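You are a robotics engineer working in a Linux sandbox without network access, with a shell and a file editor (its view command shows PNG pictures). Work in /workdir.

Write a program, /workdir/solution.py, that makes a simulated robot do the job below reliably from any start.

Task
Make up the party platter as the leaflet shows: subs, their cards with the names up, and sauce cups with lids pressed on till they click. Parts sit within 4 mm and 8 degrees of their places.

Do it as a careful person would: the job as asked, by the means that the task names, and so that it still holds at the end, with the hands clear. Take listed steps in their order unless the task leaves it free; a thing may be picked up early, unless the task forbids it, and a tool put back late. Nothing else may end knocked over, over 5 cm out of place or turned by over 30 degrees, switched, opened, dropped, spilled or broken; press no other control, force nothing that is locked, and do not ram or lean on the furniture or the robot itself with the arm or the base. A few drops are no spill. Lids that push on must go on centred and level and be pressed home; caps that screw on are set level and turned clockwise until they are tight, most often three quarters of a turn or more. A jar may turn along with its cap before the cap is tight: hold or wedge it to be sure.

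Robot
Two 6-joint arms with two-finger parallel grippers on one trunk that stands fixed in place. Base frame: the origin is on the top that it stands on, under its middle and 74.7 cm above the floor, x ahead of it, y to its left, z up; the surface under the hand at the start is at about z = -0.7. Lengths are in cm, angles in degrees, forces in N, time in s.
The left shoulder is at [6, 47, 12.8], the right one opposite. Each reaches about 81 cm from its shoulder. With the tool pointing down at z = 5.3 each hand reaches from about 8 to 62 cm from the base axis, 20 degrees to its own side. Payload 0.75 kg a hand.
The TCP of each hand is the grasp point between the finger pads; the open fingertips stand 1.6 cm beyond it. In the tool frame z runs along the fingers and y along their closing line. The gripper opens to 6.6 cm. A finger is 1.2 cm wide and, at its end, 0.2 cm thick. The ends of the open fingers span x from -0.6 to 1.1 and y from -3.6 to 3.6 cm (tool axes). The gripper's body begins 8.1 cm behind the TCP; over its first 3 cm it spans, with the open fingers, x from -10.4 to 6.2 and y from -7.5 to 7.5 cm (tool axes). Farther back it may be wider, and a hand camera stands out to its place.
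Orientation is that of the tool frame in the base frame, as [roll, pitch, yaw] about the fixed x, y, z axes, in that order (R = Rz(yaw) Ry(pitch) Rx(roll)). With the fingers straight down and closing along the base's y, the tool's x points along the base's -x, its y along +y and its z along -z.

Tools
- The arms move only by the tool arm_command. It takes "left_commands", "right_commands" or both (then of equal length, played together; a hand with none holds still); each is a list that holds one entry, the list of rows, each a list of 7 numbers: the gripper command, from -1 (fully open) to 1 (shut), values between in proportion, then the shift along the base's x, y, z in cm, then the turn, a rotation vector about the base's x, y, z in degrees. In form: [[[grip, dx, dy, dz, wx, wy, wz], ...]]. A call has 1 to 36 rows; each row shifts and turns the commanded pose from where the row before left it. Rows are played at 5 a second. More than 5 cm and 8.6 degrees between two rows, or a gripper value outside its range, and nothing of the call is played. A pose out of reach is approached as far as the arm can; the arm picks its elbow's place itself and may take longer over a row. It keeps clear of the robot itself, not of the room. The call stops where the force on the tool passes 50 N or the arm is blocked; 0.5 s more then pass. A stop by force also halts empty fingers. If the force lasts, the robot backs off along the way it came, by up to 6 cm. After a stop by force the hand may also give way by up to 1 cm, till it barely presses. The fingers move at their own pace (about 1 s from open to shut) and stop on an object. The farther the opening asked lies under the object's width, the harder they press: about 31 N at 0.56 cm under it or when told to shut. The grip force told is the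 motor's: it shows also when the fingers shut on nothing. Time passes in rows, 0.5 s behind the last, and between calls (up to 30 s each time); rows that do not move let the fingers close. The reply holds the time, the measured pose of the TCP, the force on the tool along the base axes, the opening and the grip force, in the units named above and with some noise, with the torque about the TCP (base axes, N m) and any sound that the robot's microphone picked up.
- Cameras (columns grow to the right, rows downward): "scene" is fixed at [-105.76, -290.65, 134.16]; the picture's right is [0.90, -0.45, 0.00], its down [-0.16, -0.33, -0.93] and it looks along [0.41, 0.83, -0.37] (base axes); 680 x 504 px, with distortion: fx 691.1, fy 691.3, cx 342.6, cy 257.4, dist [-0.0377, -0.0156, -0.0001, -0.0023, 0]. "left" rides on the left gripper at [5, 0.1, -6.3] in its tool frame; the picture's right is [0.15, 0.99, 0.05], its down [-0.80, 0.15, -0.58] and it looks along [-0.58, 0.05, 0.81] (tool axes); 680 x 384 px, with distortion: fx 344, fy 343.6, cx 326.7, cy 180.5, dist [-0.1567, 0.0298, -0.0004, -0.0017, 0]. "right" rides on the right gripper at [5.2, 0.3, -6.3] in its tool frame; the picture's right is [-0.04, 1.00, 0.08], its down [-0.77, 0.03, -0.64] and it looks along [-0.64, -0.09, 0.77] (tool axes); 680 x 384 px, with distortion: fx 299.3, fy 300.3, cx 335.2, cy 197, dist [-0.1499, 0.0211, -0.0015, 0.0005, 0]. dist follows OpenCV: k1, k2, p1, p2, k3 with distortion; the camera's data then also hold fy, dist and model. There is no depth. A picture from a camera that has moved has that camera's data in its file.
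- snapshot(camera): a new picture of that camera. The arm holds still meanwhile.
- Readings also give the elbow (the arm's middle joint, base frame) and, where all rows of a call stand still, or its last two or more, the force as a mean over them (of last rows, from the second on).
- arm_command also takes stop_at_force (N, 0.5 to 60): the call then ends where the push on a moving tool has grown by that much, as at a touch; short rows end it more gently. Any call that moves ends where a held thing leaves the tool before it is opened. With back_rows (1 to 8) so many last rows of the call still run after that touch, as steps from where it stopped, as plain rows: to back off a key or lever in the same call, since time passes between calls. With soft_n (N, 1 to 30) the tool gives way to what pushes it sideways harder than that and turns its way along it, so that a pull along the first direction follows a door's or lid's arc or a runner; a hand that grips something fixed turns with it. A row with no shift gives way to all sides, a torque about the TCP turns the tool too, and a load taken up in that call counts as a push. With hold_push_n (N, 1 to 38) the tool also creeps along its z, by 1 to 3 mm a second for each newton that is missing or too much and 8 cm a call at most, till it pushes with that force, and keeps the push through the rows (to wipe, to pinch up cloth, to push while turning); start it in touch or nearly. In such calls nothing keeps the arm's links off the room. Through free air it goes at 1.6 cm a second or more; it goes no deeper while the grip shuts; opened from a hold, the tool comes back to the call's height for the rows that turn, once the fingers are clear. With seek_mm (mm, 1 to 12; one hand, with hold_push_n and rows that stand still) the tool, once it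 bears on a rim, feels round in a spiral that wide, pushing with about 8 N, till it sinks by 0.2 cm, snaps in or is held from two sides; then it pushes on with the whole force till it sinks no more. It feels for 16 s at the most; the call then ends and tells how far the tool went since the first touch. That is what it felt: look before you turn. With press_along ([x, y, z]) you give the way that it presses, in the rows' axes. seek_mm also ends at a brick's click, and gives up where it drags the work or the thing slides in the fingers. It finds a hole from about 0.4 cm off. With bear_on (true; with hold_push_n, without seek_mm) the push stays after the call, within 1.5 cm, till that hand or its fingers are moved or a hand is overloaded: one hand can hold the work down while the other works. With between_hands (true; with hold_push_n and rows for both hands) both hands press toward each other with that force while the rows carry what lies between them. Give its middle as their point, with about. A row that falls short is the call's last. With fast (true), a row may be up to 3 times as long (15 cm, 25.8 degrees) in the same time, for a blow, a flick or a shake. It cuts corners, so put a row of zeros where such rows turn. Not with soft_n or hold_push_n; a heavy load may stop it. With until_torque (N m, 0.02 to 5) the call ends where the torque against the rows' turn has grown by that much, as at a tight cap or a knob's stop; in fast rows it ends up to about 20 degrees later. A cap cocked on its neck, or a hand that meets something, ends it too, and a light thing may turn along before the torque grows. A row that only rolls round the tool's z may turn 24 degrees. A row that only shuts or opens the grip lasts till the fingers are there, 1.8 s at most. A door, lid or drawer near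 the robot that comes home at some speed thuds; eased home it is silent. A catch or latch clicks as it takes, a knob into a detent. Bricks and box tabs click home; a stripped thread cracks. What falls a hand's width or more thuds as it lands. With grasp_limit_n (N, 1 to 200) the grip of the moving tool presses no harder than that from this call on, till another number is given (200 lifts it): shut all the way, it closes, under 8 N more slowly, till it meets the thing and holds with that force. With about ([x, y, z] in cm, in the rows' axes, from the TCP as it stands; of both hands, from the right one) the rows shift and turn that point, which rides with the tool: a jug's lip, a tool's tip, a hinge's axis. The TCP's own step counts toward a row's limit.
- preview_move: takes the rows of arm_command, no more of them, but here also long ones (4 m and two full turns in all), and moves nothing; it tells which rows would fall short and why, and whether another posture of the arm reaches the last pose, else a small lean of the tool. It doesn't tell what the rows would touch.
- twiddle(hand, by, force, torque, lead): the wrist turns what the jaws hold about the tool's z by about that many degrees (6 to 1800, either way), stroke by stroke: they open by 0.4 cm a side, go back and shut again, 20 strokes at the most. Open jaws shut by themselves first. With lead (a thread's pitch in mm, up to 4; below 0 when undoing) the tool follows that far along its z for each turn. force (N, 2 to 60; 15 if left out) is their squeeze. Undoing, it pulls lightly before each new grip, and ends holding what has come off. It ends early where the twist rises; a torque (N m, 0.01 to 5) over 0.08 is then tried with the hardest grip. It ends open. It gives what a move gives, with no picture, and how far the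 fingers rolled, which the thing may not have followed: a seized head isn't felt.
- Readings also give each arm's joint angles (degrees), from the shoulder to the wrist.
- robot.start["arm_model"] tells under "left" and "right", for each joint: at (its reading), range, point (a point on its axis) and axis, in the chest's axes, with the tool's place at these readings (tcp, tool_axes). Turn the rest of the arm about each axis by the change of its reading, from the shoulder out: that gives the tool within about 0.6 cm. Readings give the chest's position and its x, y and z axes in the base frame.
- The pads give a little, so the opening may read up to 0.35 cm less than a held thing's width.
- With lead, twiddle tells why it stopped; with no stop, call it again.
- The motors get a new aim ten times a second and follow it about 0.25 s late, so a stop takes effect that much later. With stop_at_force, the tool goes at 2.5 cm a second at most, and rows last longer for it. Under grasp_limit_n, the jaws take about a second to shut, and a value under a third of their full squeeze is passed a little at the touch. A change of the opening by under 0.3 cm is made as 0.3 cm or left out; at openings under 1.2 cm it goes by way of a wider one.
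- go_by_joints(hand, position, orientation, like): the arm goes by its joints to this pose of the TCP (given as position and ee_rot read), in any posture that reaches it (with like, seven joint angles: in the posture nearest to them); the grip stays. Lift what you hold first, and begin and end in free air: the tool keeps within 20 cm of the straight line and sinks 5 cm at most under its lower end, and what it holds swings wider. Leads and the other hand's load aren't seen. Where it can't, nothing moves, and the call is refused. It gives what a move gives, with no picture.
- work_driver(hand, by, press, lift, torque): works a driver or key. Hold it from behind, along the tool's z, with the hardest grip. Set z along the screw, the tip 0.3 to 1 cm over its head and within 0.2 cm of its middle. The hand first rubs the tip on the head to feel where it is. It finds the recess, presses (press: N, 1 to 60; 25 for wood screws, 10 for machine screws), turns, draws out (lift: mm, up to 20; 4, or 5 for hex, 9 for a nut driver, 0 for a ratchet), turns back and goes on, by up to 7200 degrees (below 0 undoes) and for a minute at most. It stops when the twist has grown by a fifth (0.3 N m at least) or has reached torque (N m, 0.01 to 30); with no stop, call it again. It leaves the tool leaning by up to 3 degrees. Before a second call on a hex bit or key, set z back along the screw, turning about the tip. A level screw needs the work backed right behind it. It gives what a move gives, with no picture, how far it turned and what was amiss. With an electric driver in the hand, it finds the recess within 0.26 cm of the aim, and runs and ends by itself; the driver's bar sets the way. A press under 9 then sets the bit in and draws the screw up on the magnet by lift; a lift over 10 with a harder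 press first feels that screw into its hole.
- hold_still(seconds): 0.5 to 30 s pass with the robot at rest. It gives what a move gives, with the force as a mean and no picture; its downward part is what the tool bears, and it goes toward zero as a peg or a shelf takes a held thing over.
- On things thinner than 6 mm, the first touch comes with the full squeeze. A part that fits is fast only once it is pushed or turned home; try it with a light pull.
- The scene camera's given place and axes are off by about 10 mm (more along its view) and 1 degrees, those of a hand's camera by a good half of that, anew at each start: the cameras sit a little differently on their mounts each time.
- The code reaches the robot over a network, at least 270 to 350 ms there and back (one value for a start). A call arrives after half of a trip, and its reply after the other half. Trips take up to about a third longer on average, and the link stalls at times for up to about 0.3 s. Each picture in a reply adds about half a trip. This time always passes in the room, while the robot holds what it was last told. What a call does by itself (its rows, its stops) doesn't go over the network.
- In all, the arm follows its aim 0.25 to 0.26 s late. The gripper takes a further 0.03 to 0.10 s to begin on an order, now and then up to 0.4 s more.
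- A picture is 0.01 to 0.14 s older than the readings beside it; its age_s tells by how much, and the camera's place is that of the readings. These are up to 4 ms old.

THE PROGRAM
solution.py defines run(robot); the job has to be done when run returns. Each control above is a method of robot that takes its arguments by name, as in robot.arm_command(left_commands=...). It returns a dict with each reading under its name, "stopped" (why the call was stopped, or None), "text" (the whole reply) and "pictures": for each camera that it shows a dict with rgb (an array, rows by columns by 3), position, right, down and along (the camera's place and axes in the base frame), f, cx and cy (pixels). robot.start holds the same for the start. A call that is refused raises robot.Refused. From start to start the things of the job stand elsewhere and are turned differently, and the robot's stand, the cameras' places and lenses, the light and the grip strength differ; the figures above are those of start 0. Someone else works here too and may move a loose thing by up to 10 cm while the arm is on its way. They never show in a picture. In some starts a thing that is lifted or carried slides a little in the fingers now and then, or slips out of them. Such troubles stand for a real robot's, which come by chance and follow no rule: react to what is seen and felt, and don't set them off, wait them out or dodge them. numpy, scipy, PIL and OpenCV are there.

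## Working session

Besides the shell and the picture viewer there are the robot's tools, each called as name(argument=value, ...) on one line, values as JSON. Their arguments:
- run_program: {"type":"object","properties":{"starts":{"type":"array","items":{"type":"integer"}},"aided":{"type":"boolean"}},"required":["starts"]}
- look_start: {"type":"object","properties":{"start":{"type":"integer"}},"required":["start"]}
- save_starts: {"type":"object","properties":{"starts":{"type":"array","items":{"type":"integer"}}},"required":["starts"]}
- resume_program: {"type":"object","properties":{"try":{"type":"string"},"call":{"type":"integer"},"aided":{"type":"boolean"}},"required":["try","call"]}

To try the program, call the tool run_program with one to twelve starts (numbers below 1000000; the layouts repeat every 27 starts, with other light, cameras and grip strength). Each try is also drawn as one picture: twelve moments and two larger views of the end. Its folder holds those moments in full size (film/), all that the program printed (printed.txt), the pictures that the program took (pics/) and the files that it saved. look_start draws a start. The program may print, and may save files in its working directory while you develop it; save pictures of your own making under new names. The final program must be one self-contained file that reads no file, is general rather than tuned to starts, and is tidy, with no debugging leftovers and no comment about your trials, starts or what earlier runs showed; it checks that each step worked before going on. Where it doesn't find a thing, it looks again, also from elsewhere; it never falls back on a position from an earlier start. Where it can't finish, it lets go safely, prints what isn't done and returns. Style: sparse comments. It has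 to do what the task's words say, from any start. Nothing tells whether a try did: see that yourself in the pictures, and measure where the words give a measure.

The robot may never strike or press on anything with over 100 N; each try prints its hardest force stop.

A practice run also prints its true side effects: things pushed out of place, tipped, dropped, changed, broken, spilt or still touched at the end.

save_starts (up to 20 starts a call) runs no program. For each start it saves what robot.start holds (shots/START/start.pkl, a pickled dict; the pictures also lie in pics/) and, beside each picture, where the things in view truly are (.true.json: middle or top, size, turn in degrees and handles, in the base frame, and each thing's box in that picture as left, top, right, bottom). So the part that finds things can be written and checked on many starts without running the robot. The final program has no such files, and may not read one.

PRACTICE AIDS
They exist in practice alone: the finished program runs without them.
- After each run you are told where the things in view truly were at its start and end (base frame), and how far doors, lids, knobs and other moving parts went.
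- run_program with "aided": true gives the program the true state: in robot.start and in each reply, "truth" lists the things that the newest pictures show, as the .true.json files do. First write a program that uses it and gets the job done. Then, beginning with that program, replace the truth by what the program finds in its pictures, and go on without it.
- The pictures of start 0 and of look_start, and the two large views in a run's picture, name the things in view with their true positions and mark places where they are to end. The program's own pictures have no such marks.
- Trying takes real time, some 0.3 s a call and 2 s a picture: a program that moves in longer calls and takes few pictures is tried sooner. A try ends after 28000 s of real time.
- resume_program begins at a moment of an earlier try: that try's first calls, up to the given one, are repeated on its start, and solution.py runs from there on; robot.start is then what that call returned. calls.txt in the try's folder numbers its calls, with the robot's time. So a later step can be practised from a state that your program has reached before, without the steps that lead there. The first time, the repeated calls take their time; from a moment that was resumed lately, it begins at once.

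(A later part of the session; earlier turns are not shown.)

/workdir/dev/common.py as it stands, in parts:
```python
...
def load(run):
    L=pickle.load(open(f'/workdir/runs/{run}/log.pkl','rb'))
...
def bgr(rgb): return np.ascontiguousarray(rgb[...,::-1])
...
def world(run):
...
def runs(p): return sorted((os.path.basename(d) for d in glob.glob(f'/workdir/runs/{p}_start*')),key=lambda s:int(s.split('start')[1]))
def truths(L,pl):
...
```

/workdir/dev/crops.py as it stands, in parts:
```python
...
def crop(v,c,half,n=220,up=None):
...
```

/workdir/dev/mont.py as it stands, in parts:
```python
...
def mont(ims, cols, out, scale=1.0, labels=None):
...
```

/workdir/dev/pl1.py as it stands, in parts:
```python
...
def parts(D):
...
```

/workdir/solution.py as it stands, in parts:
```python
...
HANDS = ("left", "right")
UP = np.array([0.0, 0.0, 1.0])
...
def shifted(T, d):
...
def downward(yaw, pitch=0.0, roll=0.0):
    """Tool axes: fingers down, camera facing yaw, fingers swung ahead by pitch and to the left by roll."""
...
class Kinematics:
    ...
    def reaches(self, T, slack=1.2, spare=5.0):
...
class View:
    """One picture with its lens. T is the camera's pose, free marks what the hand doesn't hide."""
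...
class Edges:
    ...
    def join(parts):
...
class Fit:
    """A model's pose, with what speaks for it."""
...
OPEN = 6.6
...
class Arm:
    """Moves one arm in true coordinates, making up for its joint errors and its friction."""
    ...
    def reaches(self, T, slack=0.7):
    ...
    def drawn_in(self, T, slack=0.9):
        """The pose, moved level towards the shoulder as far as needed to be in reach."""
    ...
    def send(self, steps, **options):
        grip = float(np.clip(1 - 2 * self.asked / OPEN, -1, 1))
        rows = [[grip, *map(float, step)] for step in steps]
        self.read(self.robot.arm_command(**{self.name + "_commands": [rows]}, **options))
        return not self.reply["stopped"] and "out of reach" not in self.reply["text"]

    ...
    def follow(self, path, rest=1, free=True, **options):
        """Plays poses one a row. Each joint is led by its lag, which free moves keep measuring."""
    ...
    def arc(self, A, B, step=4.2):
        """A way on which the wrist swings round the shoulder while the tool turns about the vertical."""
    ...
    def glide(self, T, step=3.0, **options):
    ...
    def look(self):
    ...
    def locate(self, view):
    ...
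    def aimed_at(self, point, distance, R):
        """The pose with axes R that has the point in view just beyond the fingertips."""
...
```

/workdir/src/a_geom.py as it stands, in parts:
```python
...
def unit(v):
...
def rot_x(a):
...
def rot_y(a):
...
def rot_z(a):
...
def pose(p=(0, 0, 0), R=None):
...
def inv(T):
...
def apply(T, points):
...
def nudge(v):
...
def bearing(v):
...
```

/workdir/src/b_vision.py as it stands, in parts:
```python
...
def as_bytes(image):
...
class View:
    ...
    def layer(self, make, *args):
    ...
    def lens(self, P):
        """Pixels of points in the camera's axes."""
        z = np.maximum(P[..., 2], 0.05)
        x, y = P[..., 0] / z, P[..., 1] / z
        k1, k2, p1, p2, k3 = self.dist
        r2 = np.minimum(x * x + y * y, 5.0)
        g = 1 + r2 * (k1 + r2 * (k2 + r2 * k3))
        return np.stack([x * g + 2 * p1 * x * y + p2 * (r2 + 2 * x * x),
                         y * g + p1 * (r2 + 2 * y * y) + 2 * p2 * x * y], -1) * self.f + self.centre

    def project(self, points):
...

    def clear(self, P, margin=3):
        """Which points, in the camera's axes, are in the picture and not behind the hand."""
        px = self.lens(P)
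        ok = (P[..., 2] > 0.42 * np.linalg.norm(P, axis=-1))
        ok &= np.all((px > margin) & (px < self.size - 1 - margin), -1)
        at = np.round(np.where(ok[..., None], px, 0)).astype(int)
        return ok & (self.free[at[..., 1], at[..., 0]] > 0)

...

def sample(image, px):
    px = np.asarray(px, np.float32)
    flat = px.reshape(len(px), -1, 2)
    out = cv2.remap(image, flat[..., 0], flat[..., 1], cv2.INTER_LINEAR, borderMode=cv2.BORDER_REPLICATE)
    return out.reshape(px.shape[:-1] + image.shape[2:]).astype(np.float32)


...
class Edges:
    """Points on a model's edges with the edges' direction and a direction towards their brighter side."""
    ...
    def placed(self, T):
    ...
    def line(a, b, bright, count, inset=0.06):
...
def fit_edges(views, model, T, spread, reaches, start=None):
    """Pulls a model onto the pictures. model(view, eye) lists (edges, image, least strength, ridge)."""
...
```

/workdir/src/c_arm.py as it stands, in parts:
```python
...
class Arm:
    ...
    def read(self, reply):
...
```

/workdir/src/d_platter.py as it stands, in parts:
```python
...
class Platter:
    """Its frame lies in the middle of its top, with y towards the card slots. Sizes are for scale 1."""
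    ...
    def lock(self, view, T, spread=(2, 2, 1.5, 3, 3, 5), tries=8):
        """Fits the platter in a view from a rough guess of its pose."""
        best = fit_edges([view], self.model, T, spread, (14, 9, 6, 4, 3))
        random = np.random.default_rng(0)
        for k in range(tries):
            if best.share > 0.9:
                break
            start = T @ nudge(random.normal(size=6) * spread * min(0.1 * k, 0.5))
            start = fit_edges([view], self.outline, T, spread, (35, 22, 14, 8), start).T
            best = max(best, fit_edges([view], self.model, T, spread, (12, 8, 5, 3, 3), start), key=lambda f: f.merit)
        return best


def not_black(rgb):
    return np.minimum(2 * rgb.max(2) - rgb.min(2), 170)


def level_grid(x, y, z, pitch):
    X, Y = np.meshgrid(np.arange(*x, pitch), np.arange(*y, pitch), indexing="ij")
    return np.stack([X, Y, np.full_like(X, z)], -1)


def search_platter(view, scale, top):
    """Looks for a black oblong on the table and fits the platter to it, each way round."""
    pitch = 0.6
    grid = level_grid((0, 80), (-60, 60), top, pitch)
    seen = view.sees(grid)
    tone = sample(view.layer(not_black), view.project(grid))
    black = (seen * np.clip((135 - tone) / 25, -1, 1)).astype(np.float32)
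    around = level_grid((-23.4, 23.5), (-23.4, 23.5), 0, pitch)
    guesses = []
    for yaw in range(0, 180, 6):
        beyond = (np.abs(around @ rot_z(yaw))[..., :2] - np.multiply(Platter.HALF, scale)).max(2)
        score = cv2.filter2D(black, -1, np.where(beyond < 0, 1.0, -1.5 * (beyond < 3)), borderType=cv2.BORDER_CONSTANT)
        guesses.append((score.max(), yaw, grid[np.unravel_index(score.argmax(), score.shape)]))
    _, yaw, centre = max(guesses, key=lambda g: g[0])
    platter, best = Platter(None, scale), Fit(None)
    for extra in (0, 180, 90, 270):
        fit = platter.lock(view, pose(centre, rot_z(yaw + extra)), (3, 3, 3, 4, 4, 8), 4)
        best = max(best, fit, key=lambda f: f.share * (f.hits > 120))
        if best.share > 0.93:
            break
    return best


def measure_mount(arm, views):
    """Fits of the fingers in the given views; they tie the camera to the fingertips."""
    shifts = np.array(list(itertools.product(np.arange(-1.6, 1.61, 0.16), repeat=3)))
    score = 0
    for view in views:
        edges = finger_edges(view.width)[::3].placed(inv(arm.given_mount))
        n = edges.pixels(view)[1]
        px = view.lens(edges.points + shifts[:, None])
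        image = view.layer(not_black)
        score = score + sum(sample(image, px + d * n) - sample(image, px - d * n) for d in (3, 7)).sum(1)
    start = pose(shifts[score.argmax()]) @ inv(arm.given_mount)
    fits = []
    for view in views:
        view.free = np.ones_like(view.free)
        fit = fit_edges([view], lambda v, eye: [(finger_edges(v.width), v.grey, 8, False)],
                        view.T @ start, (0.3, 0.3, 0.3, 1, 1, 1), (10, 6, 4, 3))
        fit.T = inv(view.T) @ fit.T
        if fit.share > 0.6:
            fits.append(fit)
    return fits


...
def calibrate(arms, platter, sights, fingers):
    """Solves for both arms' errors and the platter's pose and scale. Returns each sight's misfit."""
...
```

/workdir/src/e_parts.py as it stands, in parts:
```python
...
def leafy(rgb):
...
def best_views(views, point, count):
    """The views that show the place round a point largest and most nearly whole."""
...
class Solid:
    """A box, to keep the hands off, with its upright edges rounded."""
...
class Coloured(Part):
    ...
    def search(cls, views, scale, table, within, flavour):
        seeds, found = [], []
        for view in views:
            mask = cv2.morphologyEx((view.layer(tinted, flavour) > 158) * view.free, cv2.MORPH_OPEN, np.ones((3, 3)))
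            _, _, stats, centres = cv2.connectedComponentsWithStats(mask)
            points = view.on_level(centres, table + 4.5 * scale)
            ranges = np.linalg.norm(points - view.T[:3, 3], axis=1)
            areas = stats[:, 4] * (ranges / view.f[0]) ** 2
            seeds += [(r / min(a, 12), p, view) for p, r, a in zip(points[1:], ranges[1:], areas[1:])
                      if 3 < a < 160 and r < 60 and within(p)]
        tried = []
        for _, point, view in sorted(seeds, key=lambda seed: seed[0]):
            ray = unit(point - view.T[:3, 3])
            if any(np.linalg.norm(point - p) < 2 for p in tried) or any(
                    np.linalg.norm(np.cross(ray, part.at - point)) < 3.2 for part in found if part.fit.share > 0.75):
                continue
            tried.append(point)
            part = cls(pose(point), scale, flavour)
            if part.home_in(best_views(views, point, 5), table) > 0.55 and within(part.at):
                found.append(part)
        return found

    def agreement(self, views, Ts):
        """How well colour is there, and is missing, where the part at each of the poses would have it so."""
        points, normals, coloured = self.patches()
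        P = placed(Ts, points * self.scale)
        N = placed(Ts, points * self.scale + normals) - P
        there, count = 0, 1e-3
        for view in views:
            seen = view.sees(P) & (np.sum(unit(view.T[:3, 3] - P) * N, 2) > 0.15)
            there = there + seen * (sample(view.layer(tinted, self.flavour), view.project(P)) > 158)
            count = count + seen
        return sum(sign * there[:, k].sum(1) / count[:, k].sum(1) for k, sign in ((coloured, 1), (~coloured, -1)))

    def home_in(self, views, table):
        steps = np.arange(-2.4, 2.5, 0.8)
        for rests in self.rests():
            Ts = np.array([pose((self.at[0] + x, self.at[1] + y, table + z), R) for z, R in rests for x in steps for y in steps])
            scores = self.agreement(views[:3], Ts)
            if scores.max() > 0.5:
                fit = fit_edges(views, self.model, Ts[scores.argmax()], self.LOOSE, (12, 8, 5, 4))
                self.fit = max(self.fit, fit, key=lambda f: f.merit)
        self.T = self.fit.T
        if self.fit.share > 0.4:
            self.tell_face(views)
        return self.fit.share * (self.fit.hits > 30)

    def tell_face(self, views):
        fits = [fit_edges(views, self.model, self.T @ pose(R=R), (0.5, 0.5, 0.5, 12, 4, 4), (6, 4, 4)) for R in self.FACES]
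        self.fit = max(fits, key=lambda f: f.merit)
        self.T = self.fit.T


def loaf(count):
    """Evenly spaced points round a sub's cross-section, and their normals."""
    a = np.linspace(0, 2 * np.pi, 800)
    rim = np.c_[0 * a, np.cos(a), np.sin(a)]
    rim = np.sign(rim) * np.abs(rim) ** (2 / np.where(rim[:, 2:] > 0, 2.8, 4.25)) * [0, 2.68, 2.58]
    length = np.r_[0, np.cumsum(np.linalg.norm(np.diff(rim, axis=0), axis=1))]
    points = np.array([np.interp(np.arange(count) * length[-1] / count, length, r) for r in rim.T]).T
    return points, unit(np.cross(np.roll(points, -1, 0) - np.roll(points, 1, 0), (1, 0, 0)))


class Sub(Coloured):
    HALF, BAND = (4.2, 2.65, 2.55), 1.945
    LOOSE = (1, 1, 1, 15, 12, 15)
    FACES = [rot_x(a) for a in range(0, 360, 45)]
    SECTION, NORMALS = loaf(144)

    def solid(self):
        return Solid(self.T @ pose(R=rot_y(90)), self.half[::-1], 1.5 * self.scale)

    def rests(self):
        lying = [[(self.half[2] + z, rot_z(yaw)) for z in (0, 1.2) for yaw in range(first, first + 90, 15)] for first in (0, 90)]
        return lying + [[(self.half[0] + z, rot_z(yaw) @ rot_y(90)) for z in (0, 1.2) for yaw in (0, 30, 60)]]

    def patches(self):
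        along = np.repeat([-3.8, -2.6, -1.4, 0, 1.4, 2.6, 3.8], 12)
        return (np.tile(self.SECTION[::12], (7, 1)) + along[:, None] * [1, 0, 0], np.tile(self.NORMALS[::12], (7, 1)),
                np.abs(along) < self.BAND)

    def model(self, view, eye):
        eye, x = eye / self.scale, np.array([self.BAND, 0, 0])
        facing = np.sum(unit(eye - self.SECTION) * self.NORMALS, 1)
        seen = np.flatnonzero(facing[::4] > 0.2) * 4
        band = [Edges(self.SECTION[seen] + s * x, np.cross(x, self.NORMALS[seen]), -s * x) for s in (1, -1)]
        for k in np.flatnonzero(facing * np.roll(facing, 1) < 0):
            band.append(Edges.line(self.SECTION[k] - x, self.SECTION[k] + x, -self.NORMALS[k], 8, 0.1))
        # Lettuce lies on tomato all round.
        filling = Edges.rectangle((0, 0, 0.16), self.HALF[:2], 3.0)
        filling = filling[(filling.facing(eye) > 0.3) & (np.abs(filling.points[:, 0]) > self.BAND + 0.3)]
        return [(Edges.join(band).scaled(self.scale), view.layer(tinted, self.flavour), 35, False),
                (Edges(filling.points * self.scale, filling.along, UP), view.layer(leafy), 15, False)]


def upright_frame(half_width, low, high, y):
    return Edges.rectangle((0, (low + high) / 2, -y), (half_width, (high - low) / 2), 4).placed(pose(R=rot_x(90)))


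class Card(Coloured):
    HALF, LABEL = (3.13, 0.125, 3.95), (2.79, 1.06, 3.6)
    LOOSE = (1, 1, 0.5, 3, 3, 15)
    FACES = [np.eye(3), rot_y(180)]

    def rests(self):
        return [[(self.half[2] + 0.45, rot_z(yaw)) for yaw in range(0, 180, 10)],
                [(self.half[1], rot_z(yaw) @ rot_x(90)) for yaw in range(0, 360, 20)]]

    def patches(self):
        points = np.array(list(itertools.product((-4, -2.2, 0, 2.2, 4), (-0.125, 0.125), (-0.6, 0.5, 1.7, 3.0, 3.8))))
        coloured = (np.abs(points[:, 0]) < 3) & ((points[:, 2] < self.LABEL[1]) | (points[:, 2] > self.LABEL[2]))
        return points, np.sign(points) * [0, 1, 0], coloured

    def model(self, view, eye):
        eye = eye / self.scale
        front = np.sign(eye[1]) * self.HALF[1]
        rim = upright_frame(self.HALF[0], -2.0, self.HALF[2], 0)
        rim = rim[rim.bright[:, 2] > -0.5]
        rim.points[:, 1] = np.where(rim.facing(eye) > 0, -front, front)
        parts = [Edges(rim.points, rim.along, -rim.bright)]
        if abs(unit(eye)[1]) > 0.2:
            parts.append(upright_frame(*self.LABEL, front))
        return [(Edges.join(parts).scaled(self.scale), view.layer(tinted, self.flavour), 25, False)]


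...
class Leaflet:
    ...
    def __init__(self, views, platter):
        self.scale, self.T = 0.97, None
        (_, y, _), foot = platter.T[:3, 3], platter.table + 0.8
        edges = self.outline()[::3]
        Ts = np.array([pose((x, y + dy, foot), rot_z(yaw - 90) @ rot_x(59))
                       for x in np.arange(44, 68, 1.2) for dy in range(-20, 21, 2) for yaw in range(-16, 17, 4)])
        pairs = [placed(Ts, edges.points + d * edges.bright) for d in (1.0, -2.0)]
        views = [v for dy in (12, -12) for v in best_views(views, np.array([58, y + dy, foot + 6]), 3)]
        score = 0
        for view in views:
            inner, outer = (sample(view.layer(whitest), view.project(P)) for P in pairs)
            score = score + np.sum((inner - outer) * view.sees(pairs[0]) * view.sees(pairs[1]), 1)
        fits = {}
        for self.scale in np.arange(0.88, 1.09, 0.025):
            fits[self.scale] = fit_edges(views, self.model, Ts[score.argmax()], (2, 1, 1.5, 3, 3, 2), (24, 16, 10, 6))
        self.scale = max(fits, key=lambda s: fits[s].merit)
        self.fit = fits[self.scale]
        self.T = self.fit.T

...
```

View /tmp/m.png

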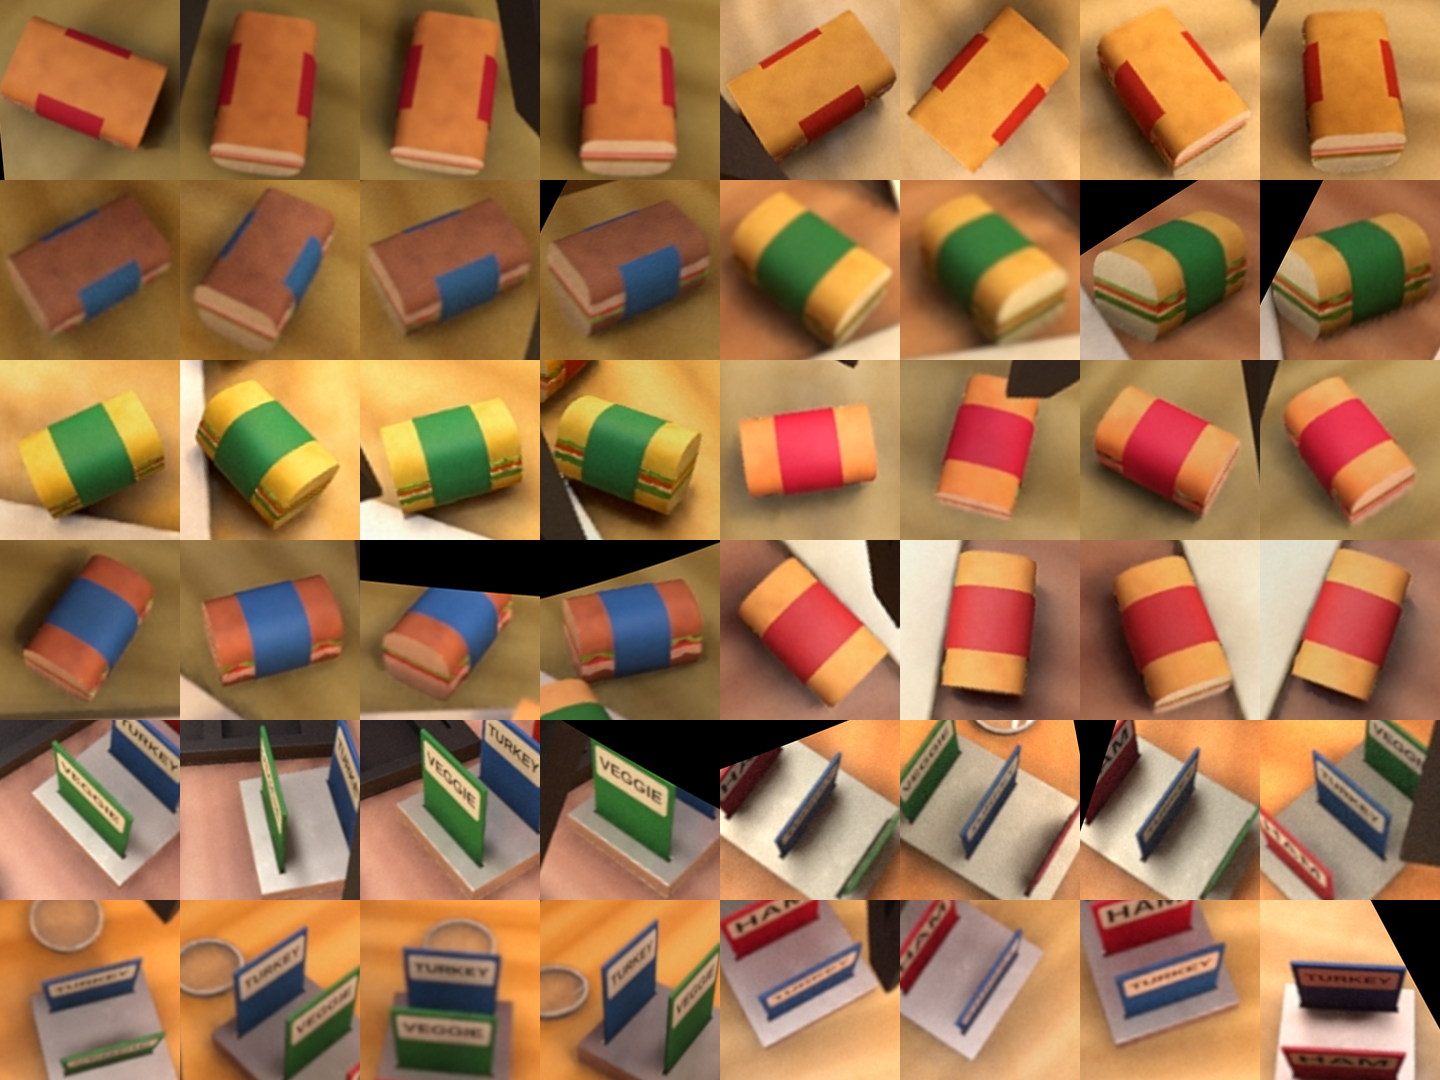

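```bash
cd /workdir && python3 - <<'E'
s=open('src/b_vision.py').read()
a=s.index('    def clear(self, P, margin=3):'); b=s.index('def sample(image, px):')
s=s[:a]+'''    def clear(self, P, px=None, margin=3):
        """Which points, in the camera's axes, are in the picture and not behind the hand."""
        px = self.lens(P) if px is None else px
        ok = P[..., 2] > 0.46 * np.hypot(P[..., 0], P[..., 1])
        for k in (0, 1):
            ok &= (px[..., k] > margin) & (px[..., k] < self.size[k] - 1 - margin)
        at = (px * ok[..., None] + 0.5).astype(int)
        return ok & (self.free[at[..., 1], at[..., 0]] > 0)

    def sees(self, points):
        return self.clear(apply(inv(self.T), points))

    def probe(self, image, points):
        """The image's values at the points, and which of the points are in sight."""
        P = apply(inv(self.T), points).astype(np.float32)
        px = self.lens(P)
        return sample(image, px), self.clear(P, px)


'''+s[b:]
s=s.replace("        k1, k2, p1, p2, k3 = self.dist\n","        k1, k2, p1, p2, k3 = self.dist.tolist()\n")
open('src/b_vision.py','w').write(s)

s=open('src/e_parts.py').read()
a=s.index('    def agreement(self, views, Ts):'); b=s.index('def loaf(count):')
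s=s[:a]+'''    def agreement(self, views, Ts):
        """How well colour is there, and is missing, where the part at each of the poses would have it so."""
        points, normals, coloured = self.patches()
        P, N = placed(Ts, points * self.scale), normals @ np.swapaxes(Ts[:, :3, :3], 1, 2)
        there, count = 0, 1e-3
        for view in views:
            tint, seen = view.probe(view.layer(tinted, self.flavour), P)
            weight = seen * np.clip(N @ unit(view.T[:3, 3] - self.at) - 0.1, 0, 0.5)
            there, count = there + weight * np.clip((tint - 120) / 60, 0, 1), count + weight
        return sum(sign * there[:, k].sum(1) / count[:, k].sum(1) for k, sign in ((coloured, 1), (~coloured, -1)))

    def home_in(self, views, table):
        steps = np.array(list(itertools.product(np.arange(-3, 3.1, 1.0), repeat=2)))
        closer = np.array([nudge((x, y, 0, 0, 0, 18 * a)) for x, y, a in itertools.product((-0.3, 0, 0.3), repeat=3)])
        guesses = []
        for rests in self.rests():
            Ts = np.array([pose((*(self.at[:2] + step), table + z), R) for z, R in rests for step in steps])
            for _ in range(3):
                scores = self.agreement(views, Ts)
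                T = Ts[scores.argmax()]
                Ts = pose(T[:3, 3]) @ closer @ pose(R=T)
            guesses.append((scores.max(), T))
        least = max(0.45, max(score for score, _ in guesses) - 0.15)
        self.choose(views, [fit_edges(views, self.model, T, self.LOOSE, (9, 6, 4)) for score, T in guesses if score > least])
        if self.fit.share > 0.4:
            self.tell_face(views)
        return self.fit.share * (self.fit.hits > 30)

    def choose(self, views, fits):
        if fits:
            scores = self.agreement(views, np.array([fit.T for fit in fits]))
            worth = [fit.hits ** 0.3 * fit.share * score ** 2 * (1.08 if fit.T[2, 2] > 0.8 else 1) for fit, score in zip(fits, scores)]
            self.fit = fits[np.argmax(worth)]
            self.T = self.fit.T

    def tell_face(self, views):
        self.choose(views, [fit_edges(views, self.model, T, (0.5, 0.5, 0.5, 3, 4, 4), (6, 4, 4)) for T in self.faces()])


'''+s[b:]
a=s.index('    FACES = [rot_x(a)'); b=s.index('        # Lettuce lies on tomato')
s=s[:a]+'''    SECTION, NORMALS = loaf(144)
    WRAPPED = (SECTION[:, 2] > 0) | (np.abs(SECTION[:, 1]) > 1.8)

    def solid(self):
        return Solid(self.T @ pose(R=rot_y(90)), self.half[::-1], 1.5 * self.scale)

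    def rests(self):
        lying = [[(self.half[2] + z, rot_z(yaw) @ rot_x(roll)) for z in (0, 1.2) for yaw in range(first, first + 90, 18)]
                 for first in (0, 90) for roll in (0, 180)]
        return lying + [[(self.half[0] + z, rot_z(yaw) @ rot_y(90)) for z in (0, 1.2) for yaw in range(0, 360, 45)]]

    def faces(self):
        if abs(self.T[2, 0]) > 0.7:
            return [self.T @ pose(R=rot_x(roll)) for roll in range(0, 360, 30)]
        level = rot_z(bearing(self.T[:3, 0])) @ rot_y(-np.degrees(np.arcsin(self.T[2, 0])))
        return [pose(self.at, level @ rot_x(roll + lean)) for roll in range(0, 360, 90) for lean in (0, 25, -25)]

    def patches(self):
        along = np.repeat([-3.8, -2.6, -1.4, 0, 1.4, 2.6, 3.8], 12)
        return (np.tile(self.SECTION[::12], (7, 1)) + along[:, None] * [1, 0, 0], np.tile(self.NORMALS[::12], (7, 1)),
                (np.abs(along) < self.BAND) & np.tile(self.WRAPPED[::12], 7))

    def model(self, view, eye):
        eye, x = eye / self.scale, np.array([self.BAND, 0, 0])
        facing = np.sum(unit(eye - self.SECTION) * self.NORMALS, 1)
        seen = np.flatnonzero((facing * self.WRAPPED)[::4] > 0.2) * 4
        band = [Edges(self.SECTION[seen] + s * x, np.cross(x, self.NORMALS[seen]), -s * x) for s in (1, -1)]
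        for k in np.flatnonzero((facing * np.roll(facing, 1) < 0) & self.WRAPPED):
            band.append(Edges.line(self.SECTION[k] - x, self.SECTION[k] + x, -self.NORMALS[k], 8, 0.1))
        for k in np.flatnonzero((self.WRAPPED != np.roll(self.WRAPPED, 1)) & (facing > 0.3)):
            band.append(Edges.line(self.SECTION[k] - x, self.SECTION[k] + x, self.SECTION[k] * [0, 1, 0], 8, 0.1))
'''+s[b:]
s=s.replace('''    FACES = [np.eye(3), rot_y(180)]

    def rests(self):
        return [[(self.half[2] + 0.45, rot_z(yaw)) for yaw in range(0, 180, 10)],
                [(self.half[1], rot_z(yaw) @ rot_x(90)) for yaw in range(0, 360, 20)]]
''','''
    def rests(self):
        return [[(self.half[2] + 0.45, rot_z(yaw)) for yaw in range(first, first + 60, 12)] for first in (0, 60, 120)] \\
            + [[(self.half[1], rot_z(yaw) @ rot_x(90)) for yaw in range(0, 360, 24)]]

    def faces(self):
        return [self.T, self.T @ pose(R=rot_y(180))]
''')
s=s.replace("if 3 < a < 160 and r < 60","if 1.5 < a < 160 and r < 60")
s=s.replace("inner, outer = (sample(view.layer(whitest), view.project(P)) for P in pairs)\n            score = score + np.sum((inner - outer) * view.sees(pairs[0]) * view.sees(pairs[1]), 1)",
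"(inner, a), (outer, b) = (view.probe(view.layer(whitest), P) for P in pairs)\n            score = score + np.sum((inner - outer) * a * b, 1)")
s=s.replace("for self.scale in np.arange(0.88, 1.09, 0.025):","for self.scale in np.arange(0.88, 1.12, 0.025):")
s=s.replace("np.linalg.norm(np.cross(ray, part.at - point)) < 3.2 for part in found","np.linalg.norm(np.cross(ray, part.at - point)) < 3.4 for part in found")
open('src/e_parts.py','w').write(s)
E
cd dev; time K=SC python3 det1.py '01[345]' | cut -c1-130 | sed 's/leaf.*\(t \[\)/\1/'
```

```text
013_start1 t [1. 9. 0.] 9 9 worst 0.19 low 0.88
013_start2 t [ 1. 12.  0.] 14 9 worst 0.26 low 0.75
013_start3 t [ 1. 14.  0.] 9 9 worst 0.15 low 0.9
013_start4 t [ 1. 13.  0.] 9 9 worst 0.16 low 0.88
013_start5 t [ 1. 14.  0.] 12 9 worst 0.33 low 0.81
013_start6 t [1. 9. 0.] 8 8 worst 0.77 low 0.89
   MISSED turkey sub [50.82 30.32  2.76]
013_start7 t [ 1. 11.  0.] 11 9 worst 0.4 low 0.75
013_start8 t [1. 9. 0.] 10 9 worst 0.17 low 0.9
014_start11 t [1. 8. 0.] 11 9 worst 0.3 low 0.72
014_start12 t [ 1. 11.  0.] 10 9 worst 0.26 low 0.79
014_start13 t [ 1. 11.  0.] 9 9 worst 0.42 low 0.75
014_start14 t [ 1. 11.  0.] 11 9 worst 0.42 low 0.81
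014_start15 t [ 1. 13.  0.] 9 9 worst 0.35 low 0.89
014_start16 t [ 1. 10.  0.] 12 9 worst 0.21 low 0.86
   ? veggie sub [39.94 12.18  3.1 ] 0.72 165 tilt 19 | near veggie sub [0.13 0.08 0.03] 0 2
   MISSED veggie sub [39.82 12.09  3.07]
014_start17 t [ 1. 10.  0.] 9 9 worst 0.24 low 0.87
   ? veggie sub [58.29 35.6   1.69] 0.87 220 tilt 21 | near veggie sub [ 0.07 -0.02  0.11] 0 0
   MISSED veggie sub [58.22 35.62  1.58]
015_start18 t [ 1. 10.  0.] 11 9 worst 0.32 low 0.88
015_start19 t [1. 7. 0.] 9 9 worst 0.38 low 0.78
015_start20 t [ 1. 12.  0.] 9 9 worst 0.38 low 0.9
   ? ham sub [29.04 42.09  1.67] 0.96 218 tilt 19 | near ham sub [-0.24 -0.05 -0.12] 0 1
   MISSED ham sub [29.28 42.14  1.79]
015_start21 t [ 1. 11.  0.] 9 9 worst 0.3 low 0.91
   ? ham sub [22.99 32.72  3.11] 0.88 208 tilt 6 | near ham sub [0.13 0.15 0.21] 0 0
   MISSED ham sub [22.86 32.56  2.9 ]
015_start22 t [1. 7. 0.] 9 9 worst 0.34 low 0.87
   ? ham sub [21.92 24.39  1.55] 0.85 211 tilt 7 | near ham sub [0.19 0.11 0.22] 0 1
   MISSED ham sub [21.73 24.29  1.33]
015_start24 t [1. 7. 0.] 11 9 worst 0.25 low 0.76
015_start25 t [ 1. 13.  0.] 11 9 worst 0.35 low 0.83
015_start26 t [1. 9. 0.] 11 9 worst 0.18 low 0.92
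013_start27 t [ 1. 11.  0.] 11 10 worst 0.39 low 0.84
   ? ham card [ 5.86 66.42 -1.14] 0.57 36 tilt 88 | near veggie sub [-18.47  31.33  -4.08] 0 60
015_start77 t [ 1. 11.  0.] 9 9 worst 0.26 low 0.83
014_start91 t [1. 9. 0.] 11 9 worst 0.22 low 0.86
real	2m32.127s
user	4m49.666s
sys	0m3.891s
```

```bash
cd /workdir/dev; cat > t.py <<'E'
from common import *
from crops import crop
prof={f:[] for f in FLAVOURS}
zs=np.arange(-1.6,1.61,0.1)
for run in runs('01[345]')[::2]:
    if run=='014_start9': continue
    L,arms,views,pl=world(run)
    for t in truths(L,pl):
        if t['name'].endswith(' sub') and t['tilt']==0:
            fl=t['name'].split()[0]; p=Sub(pose(t['c'],rot_z(t['yaw'])),pl.scale,fl)
            for v in best_views(views,p.at,6):
                f=fit_edges([v],lambda v,e:p.model(v,e)[:1],p.T,(.3,.3,.1,.01,.01,1),(5,4))
                if f.share<0.9: continue
                eye=apply(inv(f.T),v.T[:3,3])
                for sx in (1,-1):
                    if unit(eye-[sx*4.2,0,0])[0]*sx>0.55:
                        P=apply(f.T,np.array([[(sx*4.2,y,z) for y in (-1,0,1)] for z in zs])*pl.scale)
                        if v.sees(P).all(): prof[fl].append(sample(v.rgb,v.project(P)).mean(1))
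for fl,pr in prof.items():
    m=np.median(np.array([leafy(p) for p in pr]),0); print(fl,len(pr),np.round(m).astype(int))
L,arms,views,pl=world('013_start6'); c=np.array([50.82,30.32,2.76])
vs=best_views(views,c,5)
ims=[crop(v,c,6.5,180) for v in vs]
ims+=[cv2.resize(bgr(as_bytes(np.array(pr).transpose(1,0,2)[::-1])),(180,180),interpolation=0) for pr in prof.values()]
mont(ims,8,'/tmp/m.png')
p=Sub(pose(c),pl.scale,'turkey'); print(p.home_in(vs,pl.table),p.at,[v.hand for v in vs])
E
python3 t.py
```

```text
ham 12 [117 116 115 113 108 100  92  85  81  81  85  88  85  75  68  65  75  92 111 121 125 125 122 120 118 117 117 116 117 117 117 118 118]
turkey 5 [111 111 111 111 111 110 109 109 109 106 104  99  92  68  62  60  72 104 139 144 137 125 123 120 116 114 113 113 113 113 113 112 113]
veggie 4 [134 135 136 138 142 148 157 164 163 154 142 128 112  96  80  73  87 114 135 146 147 142 138 135 134 134 135 135 135 135 135 135 135]
0.23076923076923078 [54.12 31.44  2.38] ['left', 'left', 'left', 'left', 'left']
```

View /tmp/m.png

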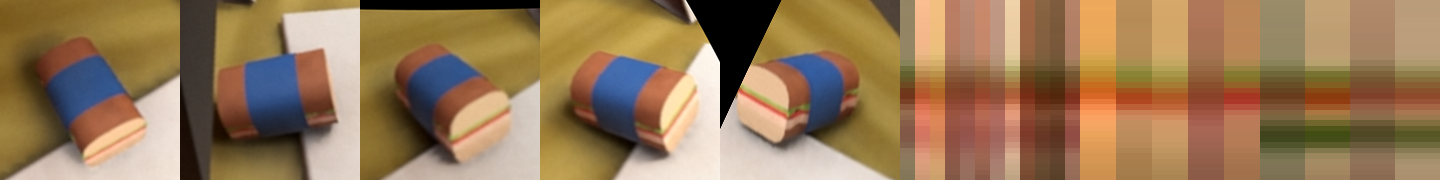

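```bash
cd /workdir/dev; cat > t.py <<'E'
from common import *
from crops import crop
L,arms,views,pl=world('013_start6'); c=np.array([50.82,30.32,2.76])
t=min(truths(L,pl),key=lambda t:np.linalg.norm(t['c']-c)); print(t)
vs=best_views(views,c,5)
p=Sub(pose(c),pl.scale,'turkey')
ch=p.choose
def choose(v,fits):
    print([(f.T[:3,3],round(bearing(f.T[:3,0])),f.hits,round(f.share,2)) for f in fits][:5]); ch(v,fits)
p.choose=choose
p.home_in(vs,pl.table)
f=fit_edges(vs,p.model,pose(c,rot_z(t['yaw'])),p.LOOSE,(14,9,6,4)); print(f.T[:3,3],f.share, p.agreement(vs,np.array([f.T,p.T])))
ims=[]
for v in vs:
    o=v.rgb; v.rgb=np.dstack([v.layer(tinted,'turkey')]*3); ims.append(crop(v,c,6.5,180)); v.rgb=o
mont(ims,8,'/tmp/m.png')
print(open('../runs/013_start6/out.txt').read()[-700:])
E
python3 t.py
```

```text
{'name': 'turkey sub', 'centre': [50.6, 29.7, 2.9], 'size': [7.7, 4.9, 4.7], 'yaw': 18.0, 'tilt': 15, 'foot_top_z': [-0.4, 6.1], 'c': array([50.82, 30.32,  2.76])}
[(array([54.14, 29.69,  2.52]), 81, 35, 0.14), (array([54.12, 31.44,  2.38]), 107, 57, 0.23)]
[50.12 30.49  2.72] 0.921146953405018 [0.9  0.85]

right 265 1.0 [0. 0. 1.] 0.9138
right 285 1.0 [0. 1. 3.] 0.9134
right 282 0.97 [1. 4. 1.] 0.9129
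right 280 1.0 [4. 1. 1.] 0.9129
right 269 1.0 [1. 1. 1.] 0.9129
right 248 1.0 [1. 1. 4.] 0.9126
right 262 1.0 [2. 3. 1.] 0.9128
[2. 2. 1. 1. 1. 1. 1. 0. 1. 3. 2. 0. 2. 2. 1. 0. 0. 2. 3. 1. 1. 2. 3. 1.]
[40.82 -6.38  1.08] -67.19203221558958 29.209960956693422 {'name': 'party platter', 'centre': [40.6, -7.0, 0.4], 'size': [29.2, 23.1, 1.6], 'yaw': -68.0, 'tilt': 0, 'foot_top_z': [-0.4, 1.3]}
[ 1.24  0.6  -0.01 -1.38  2.49  0.74  0.16  0.25 -0.   -0.05 -0.51  0.01 -0.05  0.48 -0.57 -0.28 -0.41]
[ 0.43  0.1   0.19  1.8  -3.64 -3.12 -0.16 -0.25  0.03 -0.06 -0.1  -0.27 -0.27 -0.76 -0.59 -0.22 -0.09]
```

View /tmp/m.png

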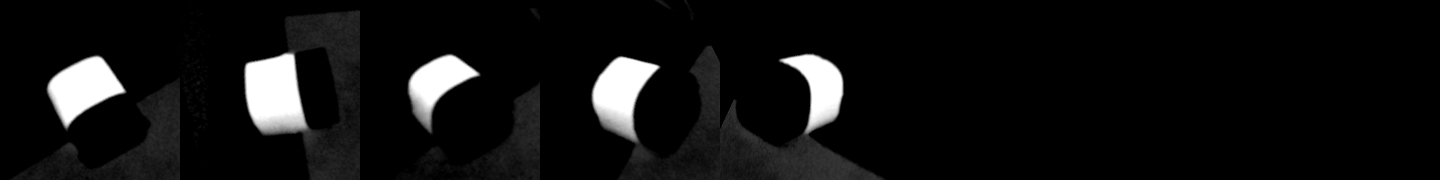

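```bash
cd /workdir && python3 - <<'E'
s=open('src/e_parts.py').read()
s=s.replace('''        return sum(sign * there[:, k].sum(1) / count[:, k].sum(1) for k, sign in ((coloured, 1), (~coloured, -1)))
''','''        explained = there[:, coloured].sum(1)
        contrast = explained / count[:, coloured].sum(1) - there[:, ~coloured].sum(1) / count[:, ~coloured].sum(1)
        return np.maximum(contrast - 0.3, 0) * explained ** 0.4
''')
s=s.replace("least = max(0.45, max(score for score, _ in guesses) - 0.15)","least = max(0.3, 0.7 * max(score for score, _ in guesses))")
s=s.replace("self.LOOSE, (9, 6, 4))","self.LOOSE, self.REACHES)")
s=s.replace("LOOSE = (1, 1, 1, 15, 12, 15)","LOOSE, REACHES = (1, 1, 1, 8, 12, 15), (13, 9, 6, 4)")
s=s.replace("LOOSE = (1, 1, 0.5, 3, 3, 15)","LOOSE, REACHES = (1, 1, 0.5, 3, 3, 15), (8, 6, 4)")
s=s.replace("fit.share * score ** 2 * (1.08 if fit.T[2, 2] > 0.8 else 1)","fit.share * score * (1 + 0.1 * max(fit.T[2, 2], 0) ** 8)")
s=s.replace("view.layer(leafy), 15, False","view.layer(leafy), 12, False")
open('src/e_parts.py','w').write(s)
E
cd dev; (K=SC python3 det1.py '01[345]' | cut -c1-130 | sed 's/leaf.*\(t \[\)/\1/' > /tmp/det.txt; grep -B1 '^   ' /tmp/det.txt)
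```

```text
013_start5 t [ 1. 15.  0.] 13 10 worst 0.38 low 0.81
   ? ham card [ 6.81 70.28 -0.72] 0.63 33 tilt 91 | near veggie sub [-16.71  43.26  -3.97] 0 -16
--
015_start20 t [ 1. 14.  0.] 9 9 worst 0.38 low 0.9
   ? ham sub [29.04 42.09  1.67] 0.96 219 tilt 19 | near ham sub [-0.24 -0.05 -0.12] 0 1
   MISSED ham sub [29.28 42.14  1.79]
015_start21 t [ 1. 14.  0.] 9 9 worst 0.3 low 0.91
   ? ham sub [22.99 32.72  3.11] 0.88 208 tilt 6 | near ham sub [0.13 0.15 0.21] 0 0
   MISSED ham sub [22.86 32.56  2.9 ]
015_start22 t [1. 8. 0.] 9 9 worst 0.33 low 0.87
   ? ham sub [21.92 24.4   1.55] 0.85 210 tilt 7 | near ham sub [0.19 0.11 0.22] 0 1
   MISSED ham sub [21.73 24.29  1.33]
--
015_start25 t [ 1. 15.  0.] 11 9 worst 0.25 low 0.85
   ? ham sub [32.76 37.05  2.62] 0.82 209 tilt 23 | near ham sub [0.1  0.04 0.24] 11 -1
   MISSED ham sub [32.66 37.01  2.38]
--
013_start27 t [ 1. 12.  0.] 11 10 worst 0.4 low 0.85
   ? ham card [ 5.86 66.42 -1.14] 0.57 36 tilt 88 | near veggie sub [-18.47  31.33  -4.08] 0 60
```

```bash
cd /workdir && python3 - <<'E'
s=open('src/d_platter.py').read()
a=s.index('def search_platter'); b=s.index('def measure_mount')
s=s[:a]+'''def black_oblong(views, scale, top):
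    """The rough pose, either way round, of what looks most like the platter."""
    pitch = 0.6
    grid = level_grid((5, 70), (-55, 55), top, pitch)
    tones, seen = map(np.array, zip(*(view.probe(view.layer(not_black), grid) for view in views)))
    black = (np.sum(seen * np.clip((135 - tones) / 25, -1, 1), 0) / np.maximum(seen.sum(0), 1)).astype(np.float32)
    around = level_grid((-23.4, 23.5), (-23.4, 23.5), 0, pitch)
    guesses = []
    for yaw in range(0, 180, 6):
        beyond = (np.abs(around @ rot_z(yaw))[..., :2] - np.multiply(Platter.HALF, scale)).max(2)
        score = cv2.filter2D(black, -1, np.where(beyond < 0, 1.0, -1.5 * (beyond < 3)), borderType=cv2.BORDER_CONSTANT)
        guesses.append((score.max(), pose(grid[np.unravel_index(score.argmax(), score.shape)], rot_z(yaw))))
    return max(guesses, key=lambda guess: guess[0])[1]


'''+s[b:]
s=s.replace('''        return best


def not_black''','''        return best

    def search(self, view):
        rough, best = black_oblong([view], self.scale, self.T[2, 3]), Fit(self.T)
        for extra in (0, 180, 90, 270):
            fit = self.lock(view, rough @ pose(R=rot_z(extra)), (3, 3, 3, 4, 4, 8), 4)
            best = max(best, fit, key=lambda f: f.share * (f.hits > 120))
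            if best.share > 0.93:
                break
        return best


def not_black''')
open('src/d_platter.py','w').write(s)
E
cat > src/g_survey.py <<'E'


# ---------------------------------------------------------------- getting to know the table

class Failure(Exception):
    pass


class Survey:
    """Looks the table over, calibrates both arms on the platter and finds the parts."""

    PARK = (5, 22, 22, 0, -20)
    ROUND = ((-5, 18, 21, -35, -25), (0, 27, 24, -65, -15), (0, 42, 22, -50, -12), (0, 44, 22, 0, -8), (22, 44, 22, 0, -8),
             (24, 28, 23, 0, -22), (12, 15, 21, 0, -28), (42, 15, 21, 0, -28), (72, 15, 21, 0, -28), (95, 22, 22, 0, -22),
             (72, 28, 23, 0, -22), (48, 28, 23, 0, -22), (45, 42, 22, 0, -12), (70, 40, 22, 0, -12))
    ANGLES = ((0, 25, 0, 26), (-45, 20, -10, 21), (-85, 0, 15, 24), (-10, -8, 20, 27),
              (15, 0, -20, 20), (50, 15, 10, 25), (90, -5, -15, 21), (130, -15, -10, 24))

    def __init__(self, robot):
        self.arms = [Arm(robot, name) for name in HANDS]
        self.platter = Platter(pose((0, 0, 1.2)), 0.96)
        self.views, self.sights, self.fingers = [], [], {name: [] for name in HANDS}

    def look_from(self, arm, T):
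        arm.follow(arm.arc(arm.T, T))
        self.views.append(arm.look())
        return self.views[-1]

    def park(self, arm):
        arm.follow(arm.arc(arm.T, arm.spot(*self.PARK)))

    def adjust(self):
        calibrate(self.arms, self.platter, self.sights, self.fingers)
        for view in self.views:
            self.arms[HANDS.index(view.hand)].locate(view)

    def count(self, arm):
        return sum(view.hand == arm.name for view, _, _ in self.sights)

    def sight(self, arm, view):
        fit = self.platter.lock(view, self.platter.T, tries=4) if self.count(arm) else self.platter.search(view)
        if fit.hits > 100 and fit.share > 0.85:
            if not self.sights:
                self.platter.T = pose(fit.T[:3, 3], rot_z(bearing(fit.T[:3, 0])))
            fit.T = inv(view.T) @ fit.T
            self.sights.append((view, fit, self.platter.scale))
            self.adjust()

    def study_platter(self, arm):
        earlier = [view for view in self.views if view.hand == arm.name]
        for farther in (0, 4):
            for yaw, pitch, roll, distance in self.ANGLES:
                centre = self.platter.T[:3, 3]
                R = downward(bearing(centre - arm.kin.shoulder) - arm.side * yaw, pitch, -arm.side * roll)
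                T = arm.drawn_in(arm.aimed_at(centre, distance + farther, R), 2.5)
                T[0, 3], T[2, 3] = min(T[0, 3], 42), max(T[2, 3], 14)
                if arm.reaches(T):
                    self.sight(arm, self.look_from(arm, T))
            if self.count(arm) >= 5:
                break
        else:
            raise Failure(f"the {arm.name} hand can't make out the platter")
        for view in earlier:
            if view.sees(apply(self.platter.T, Platter.HOLLOWS.points)).mean() > 0.3:
                self.sight(arm, view)
        x, y, _ = self.platter.T[:3, 3]
        self.look_from(arm, arm.drawn_in(pose((min(x + 4, 44), y + arm.side * 5, 20), downward(0, 22)), 2))
        self.park(arm)

    def get_bearings(self):
        for arm in self.arms:
            arm.glide(arm.drawn_in(shifted(arm.T, max(24 - arm.T[2, 3], 0) * UP)))
            for arm.asked, out in ((2.5, 30), (4.5, 26), (OPEN, 22)):
                self.look_from(arm, arm.spot(5, out, 22, 0, -20))
            self.fingers[arm.name] = measure_mount(arm, self.views[-3:])
        self.adjust()
        for arm in self.arms:
            for spot in self.ROUND:
                self.look_from(arm, arm.spot(*spot))
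            if arm is self.arms[0]:
                self.park(arm)
        self.platter.T = black_oblong(self.views, self.platter.scale, self.platter.T[2, 3])
        for arm in self.arms[::-1]:
            self.study_platter(arm)
E
cat > src/x_harness.py <<'E'


import pickle, time, sys, os, traceback
class Spy:
    def __init__(s, robot):
        s.robot, s.start, s.n, s.truth, s.last = robot, robot.start, 0, {}, []
        s.log = open('log.txt', 'w', 1)
    def __getattr__(s, n):
        if n == 'Refused': return s.robot.Refused
        def f(**k):
            r = getattr(s.robot, n)(**k); s.n += 1
            if r.get('truth'): s.last = r['truth']
            for t in r.get('truth') or []: s.truth[t['name'], tuple(t['centre'])] = t
            s.time = r.get('time_s')
            print(s.n, n, {a: (len(b[0]), round(b[0][0][0], 2)) if 'commands' in a else b for a, b in k.items()}, r['stopped'], ' | '.join(l for l in r['text'].split('\n') if not l.startswith(('chest', 'left_elbow', 'right_elbow'))), file=s.log)
            return r
        return f

def lean(v):
    return {k: x for k, x in v.__dict__.items() if k not in ('layers', 'grey', 'free')}

def save_state(job, spy, name='log.pkl'):
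    pickle.dump(dict(views=[lean(v) for v in job.views], truth=list(spy.truth.values()), platter=(job.platter.T, job.platter.scale), errors=[a.errors for a in job.arms],
                     arms=[{k: v for k, v in a.__dict__.items() if k not in ('robot', 'kin', 'reply', 'load')} for a in job.arms], start=spy.start, n=spy.n), open(name, 'wb'))
    print('saved', name, 'call', spy.n)

def load_state(spy, path, K):
    L = pickle.load(open(path, 'rb'))
    spy.start = L['start']; spy.n = L['n']
    job = K(spy)
    job.platter = Platter(*L['platter'])
    for a, d in zip(job.arms, L['arms']): a.__dict__.update(d)
    for d in L['views']:
        v = View.__new__(View); v.__dict__.update(d); v.layers = {}; v.grey = as_bytes(v.rgb.astype(np.float32).mean(2)); v.free = np.ones(v.grey.shape, np.uint8)
        job.arms[HANDS.index(v.hand)].locate(v); job.views.append(v)
    job.L = L
    return job

def run(robot):
    np.set_printoptions(precision=2, suppress=True, linewidth=200)
    sys.stdout = open('out.txt', 'w', 1)
    try:
        main(Spy(robot))
    except Exception:
        traceback.print_exc(file=sys.stdout)
E
cat > src/x_e4.py <<'E'

def main(spy):
    job = Survey(spy)
    job.get_bearings()
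    save_state(job, spy)
    L, R = job.arms
    R.follow(R.arc(R.T, pose((30, -14, 27), downward(90, 60))))
    job.views = []
    for yaw, pitch, w in ((0, 0, OPEN), (-45, 0, OPEN), (-90, 0, OPEN), (-90, 0, 0), (-135, 0, 0), (-180, 0, 0), (-90, 60, 3)):
        L.asked = w
        L.follow(L.arc(L.T, pose((30, 10, 19 + pitch / 8), downward(yaw, pitch))), rest=4)
        v = R.look(); v.other = (L.T, L.width, L.q); job.views.append(v)
    save_state(job, spy, 'hand.pkl')
E
cat > build.sh <<'E'
#!/bin/bash
cd /workdir; cat src/[a-w]_*.py src/x_harness.py src/$1.py > solution.py; python3 -m py_compile solution.py; rm -rf __pycache__
E
chmod +x build.sh; ./build.sh x_e4
```

```text
(no output)
```

run_program(starts=[0], aided=true)

```text
start 0: the program ran to its end; ended at 186 s after 124 calls; force stops 0; side effects: none; picture: runs/016_start0/film.png
truly, at the start (base frame, cm): party platter middle [35.4, -4.3, 0.1], turned -88.0 degrees; ham sub middle [12.6, -1.2, 1.8], turned 5.0 degrees; ham sub middle [44.1, 43.9, 2.3], turned -166.0 degrees; ham card middle [41.7, -28.9, 3.6], turned -102.0 degrees; turkey sub middle [31.3, 20.2, 3.0], turned 2.0 degrees; turkey sub middle [41.3, 20.1, 3.0], turned 88.0 degrees; turkey card middle [51.0, -30.9, 3.6], turned -102.0 degrees; veggie sub middle [43.7, 31.0, 3.0], turned 176.0 degrees; veggie sub middle [24.3, 34.8, 3.0], turned 32.0 degrees; veggie card middle [46.3, -29.9, 3.6], turned -102.0 degrees; marinara sauce cup middle [28.2, -60.7, 1.0], turned -17.0 degrees; garlic sauce cup middle [19.7, -35.0, 1.0], turned -59.0 degrees; pesto sauce cup middle [17.9, -9.0, 1.0], turned -93.0 degrees; sauce lid middle [25.4, -48.9, -0.2], turned -170.0 degrees; sauce lid middle [59.9, -48.9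, -0.2], turned 13.0 degrees; sauce lid middle [43.5, -44.8, -0.2], turned -66.0 degrees
truly, at the end (base frame, cm): party platter middle [35.4, -4.3, 0.1], turned -88.0 degrees; ham sub middle [12.6, -1.2, 1.8], turned 5.0 degrees; ham sub middle [44.1, 43.9, 2.3], turned -166.0 degrees; ham card middle [41.7, -28.9, 3.6], turned -102.0 degrees; turkey sub middle [31.3, 20.2, 3.0], turned 2.0 degrees; turkey sub middle [41.3, 20.1, 3.0], turned 88.0 degrees; turkey card middle [51.0, -30.9, 3.6], turned -102.0 degrees; veggie sub middle [43.7, 31.0, 3.0], turned 176.0 degrees; veggie sub middle [24.3, 34.8, 3.0], turned 32.0 degrees; veggie card middle [46.3, -29.9, 3.6], turned -102.0 degrees; marinara sauce cup middle [28.2, -60.7, 1.0], turned -17.0 degrees; garlic sauce cup middle [19.7, -35.0, 1.0], turned -59.0 degrees; pesto sauce cup middle [17.9, -9.0, 1.0], turned -93.0 degrees; sauce lid middle [25.4, -48.9, -0.2], turned -170.0 degrees; sauce lid middle [59.9, -48.9, -0.2], turned 13.0 degrees; sauce lid middle [43.5, -44.8, -0.2], turned -66.0 degrees
```

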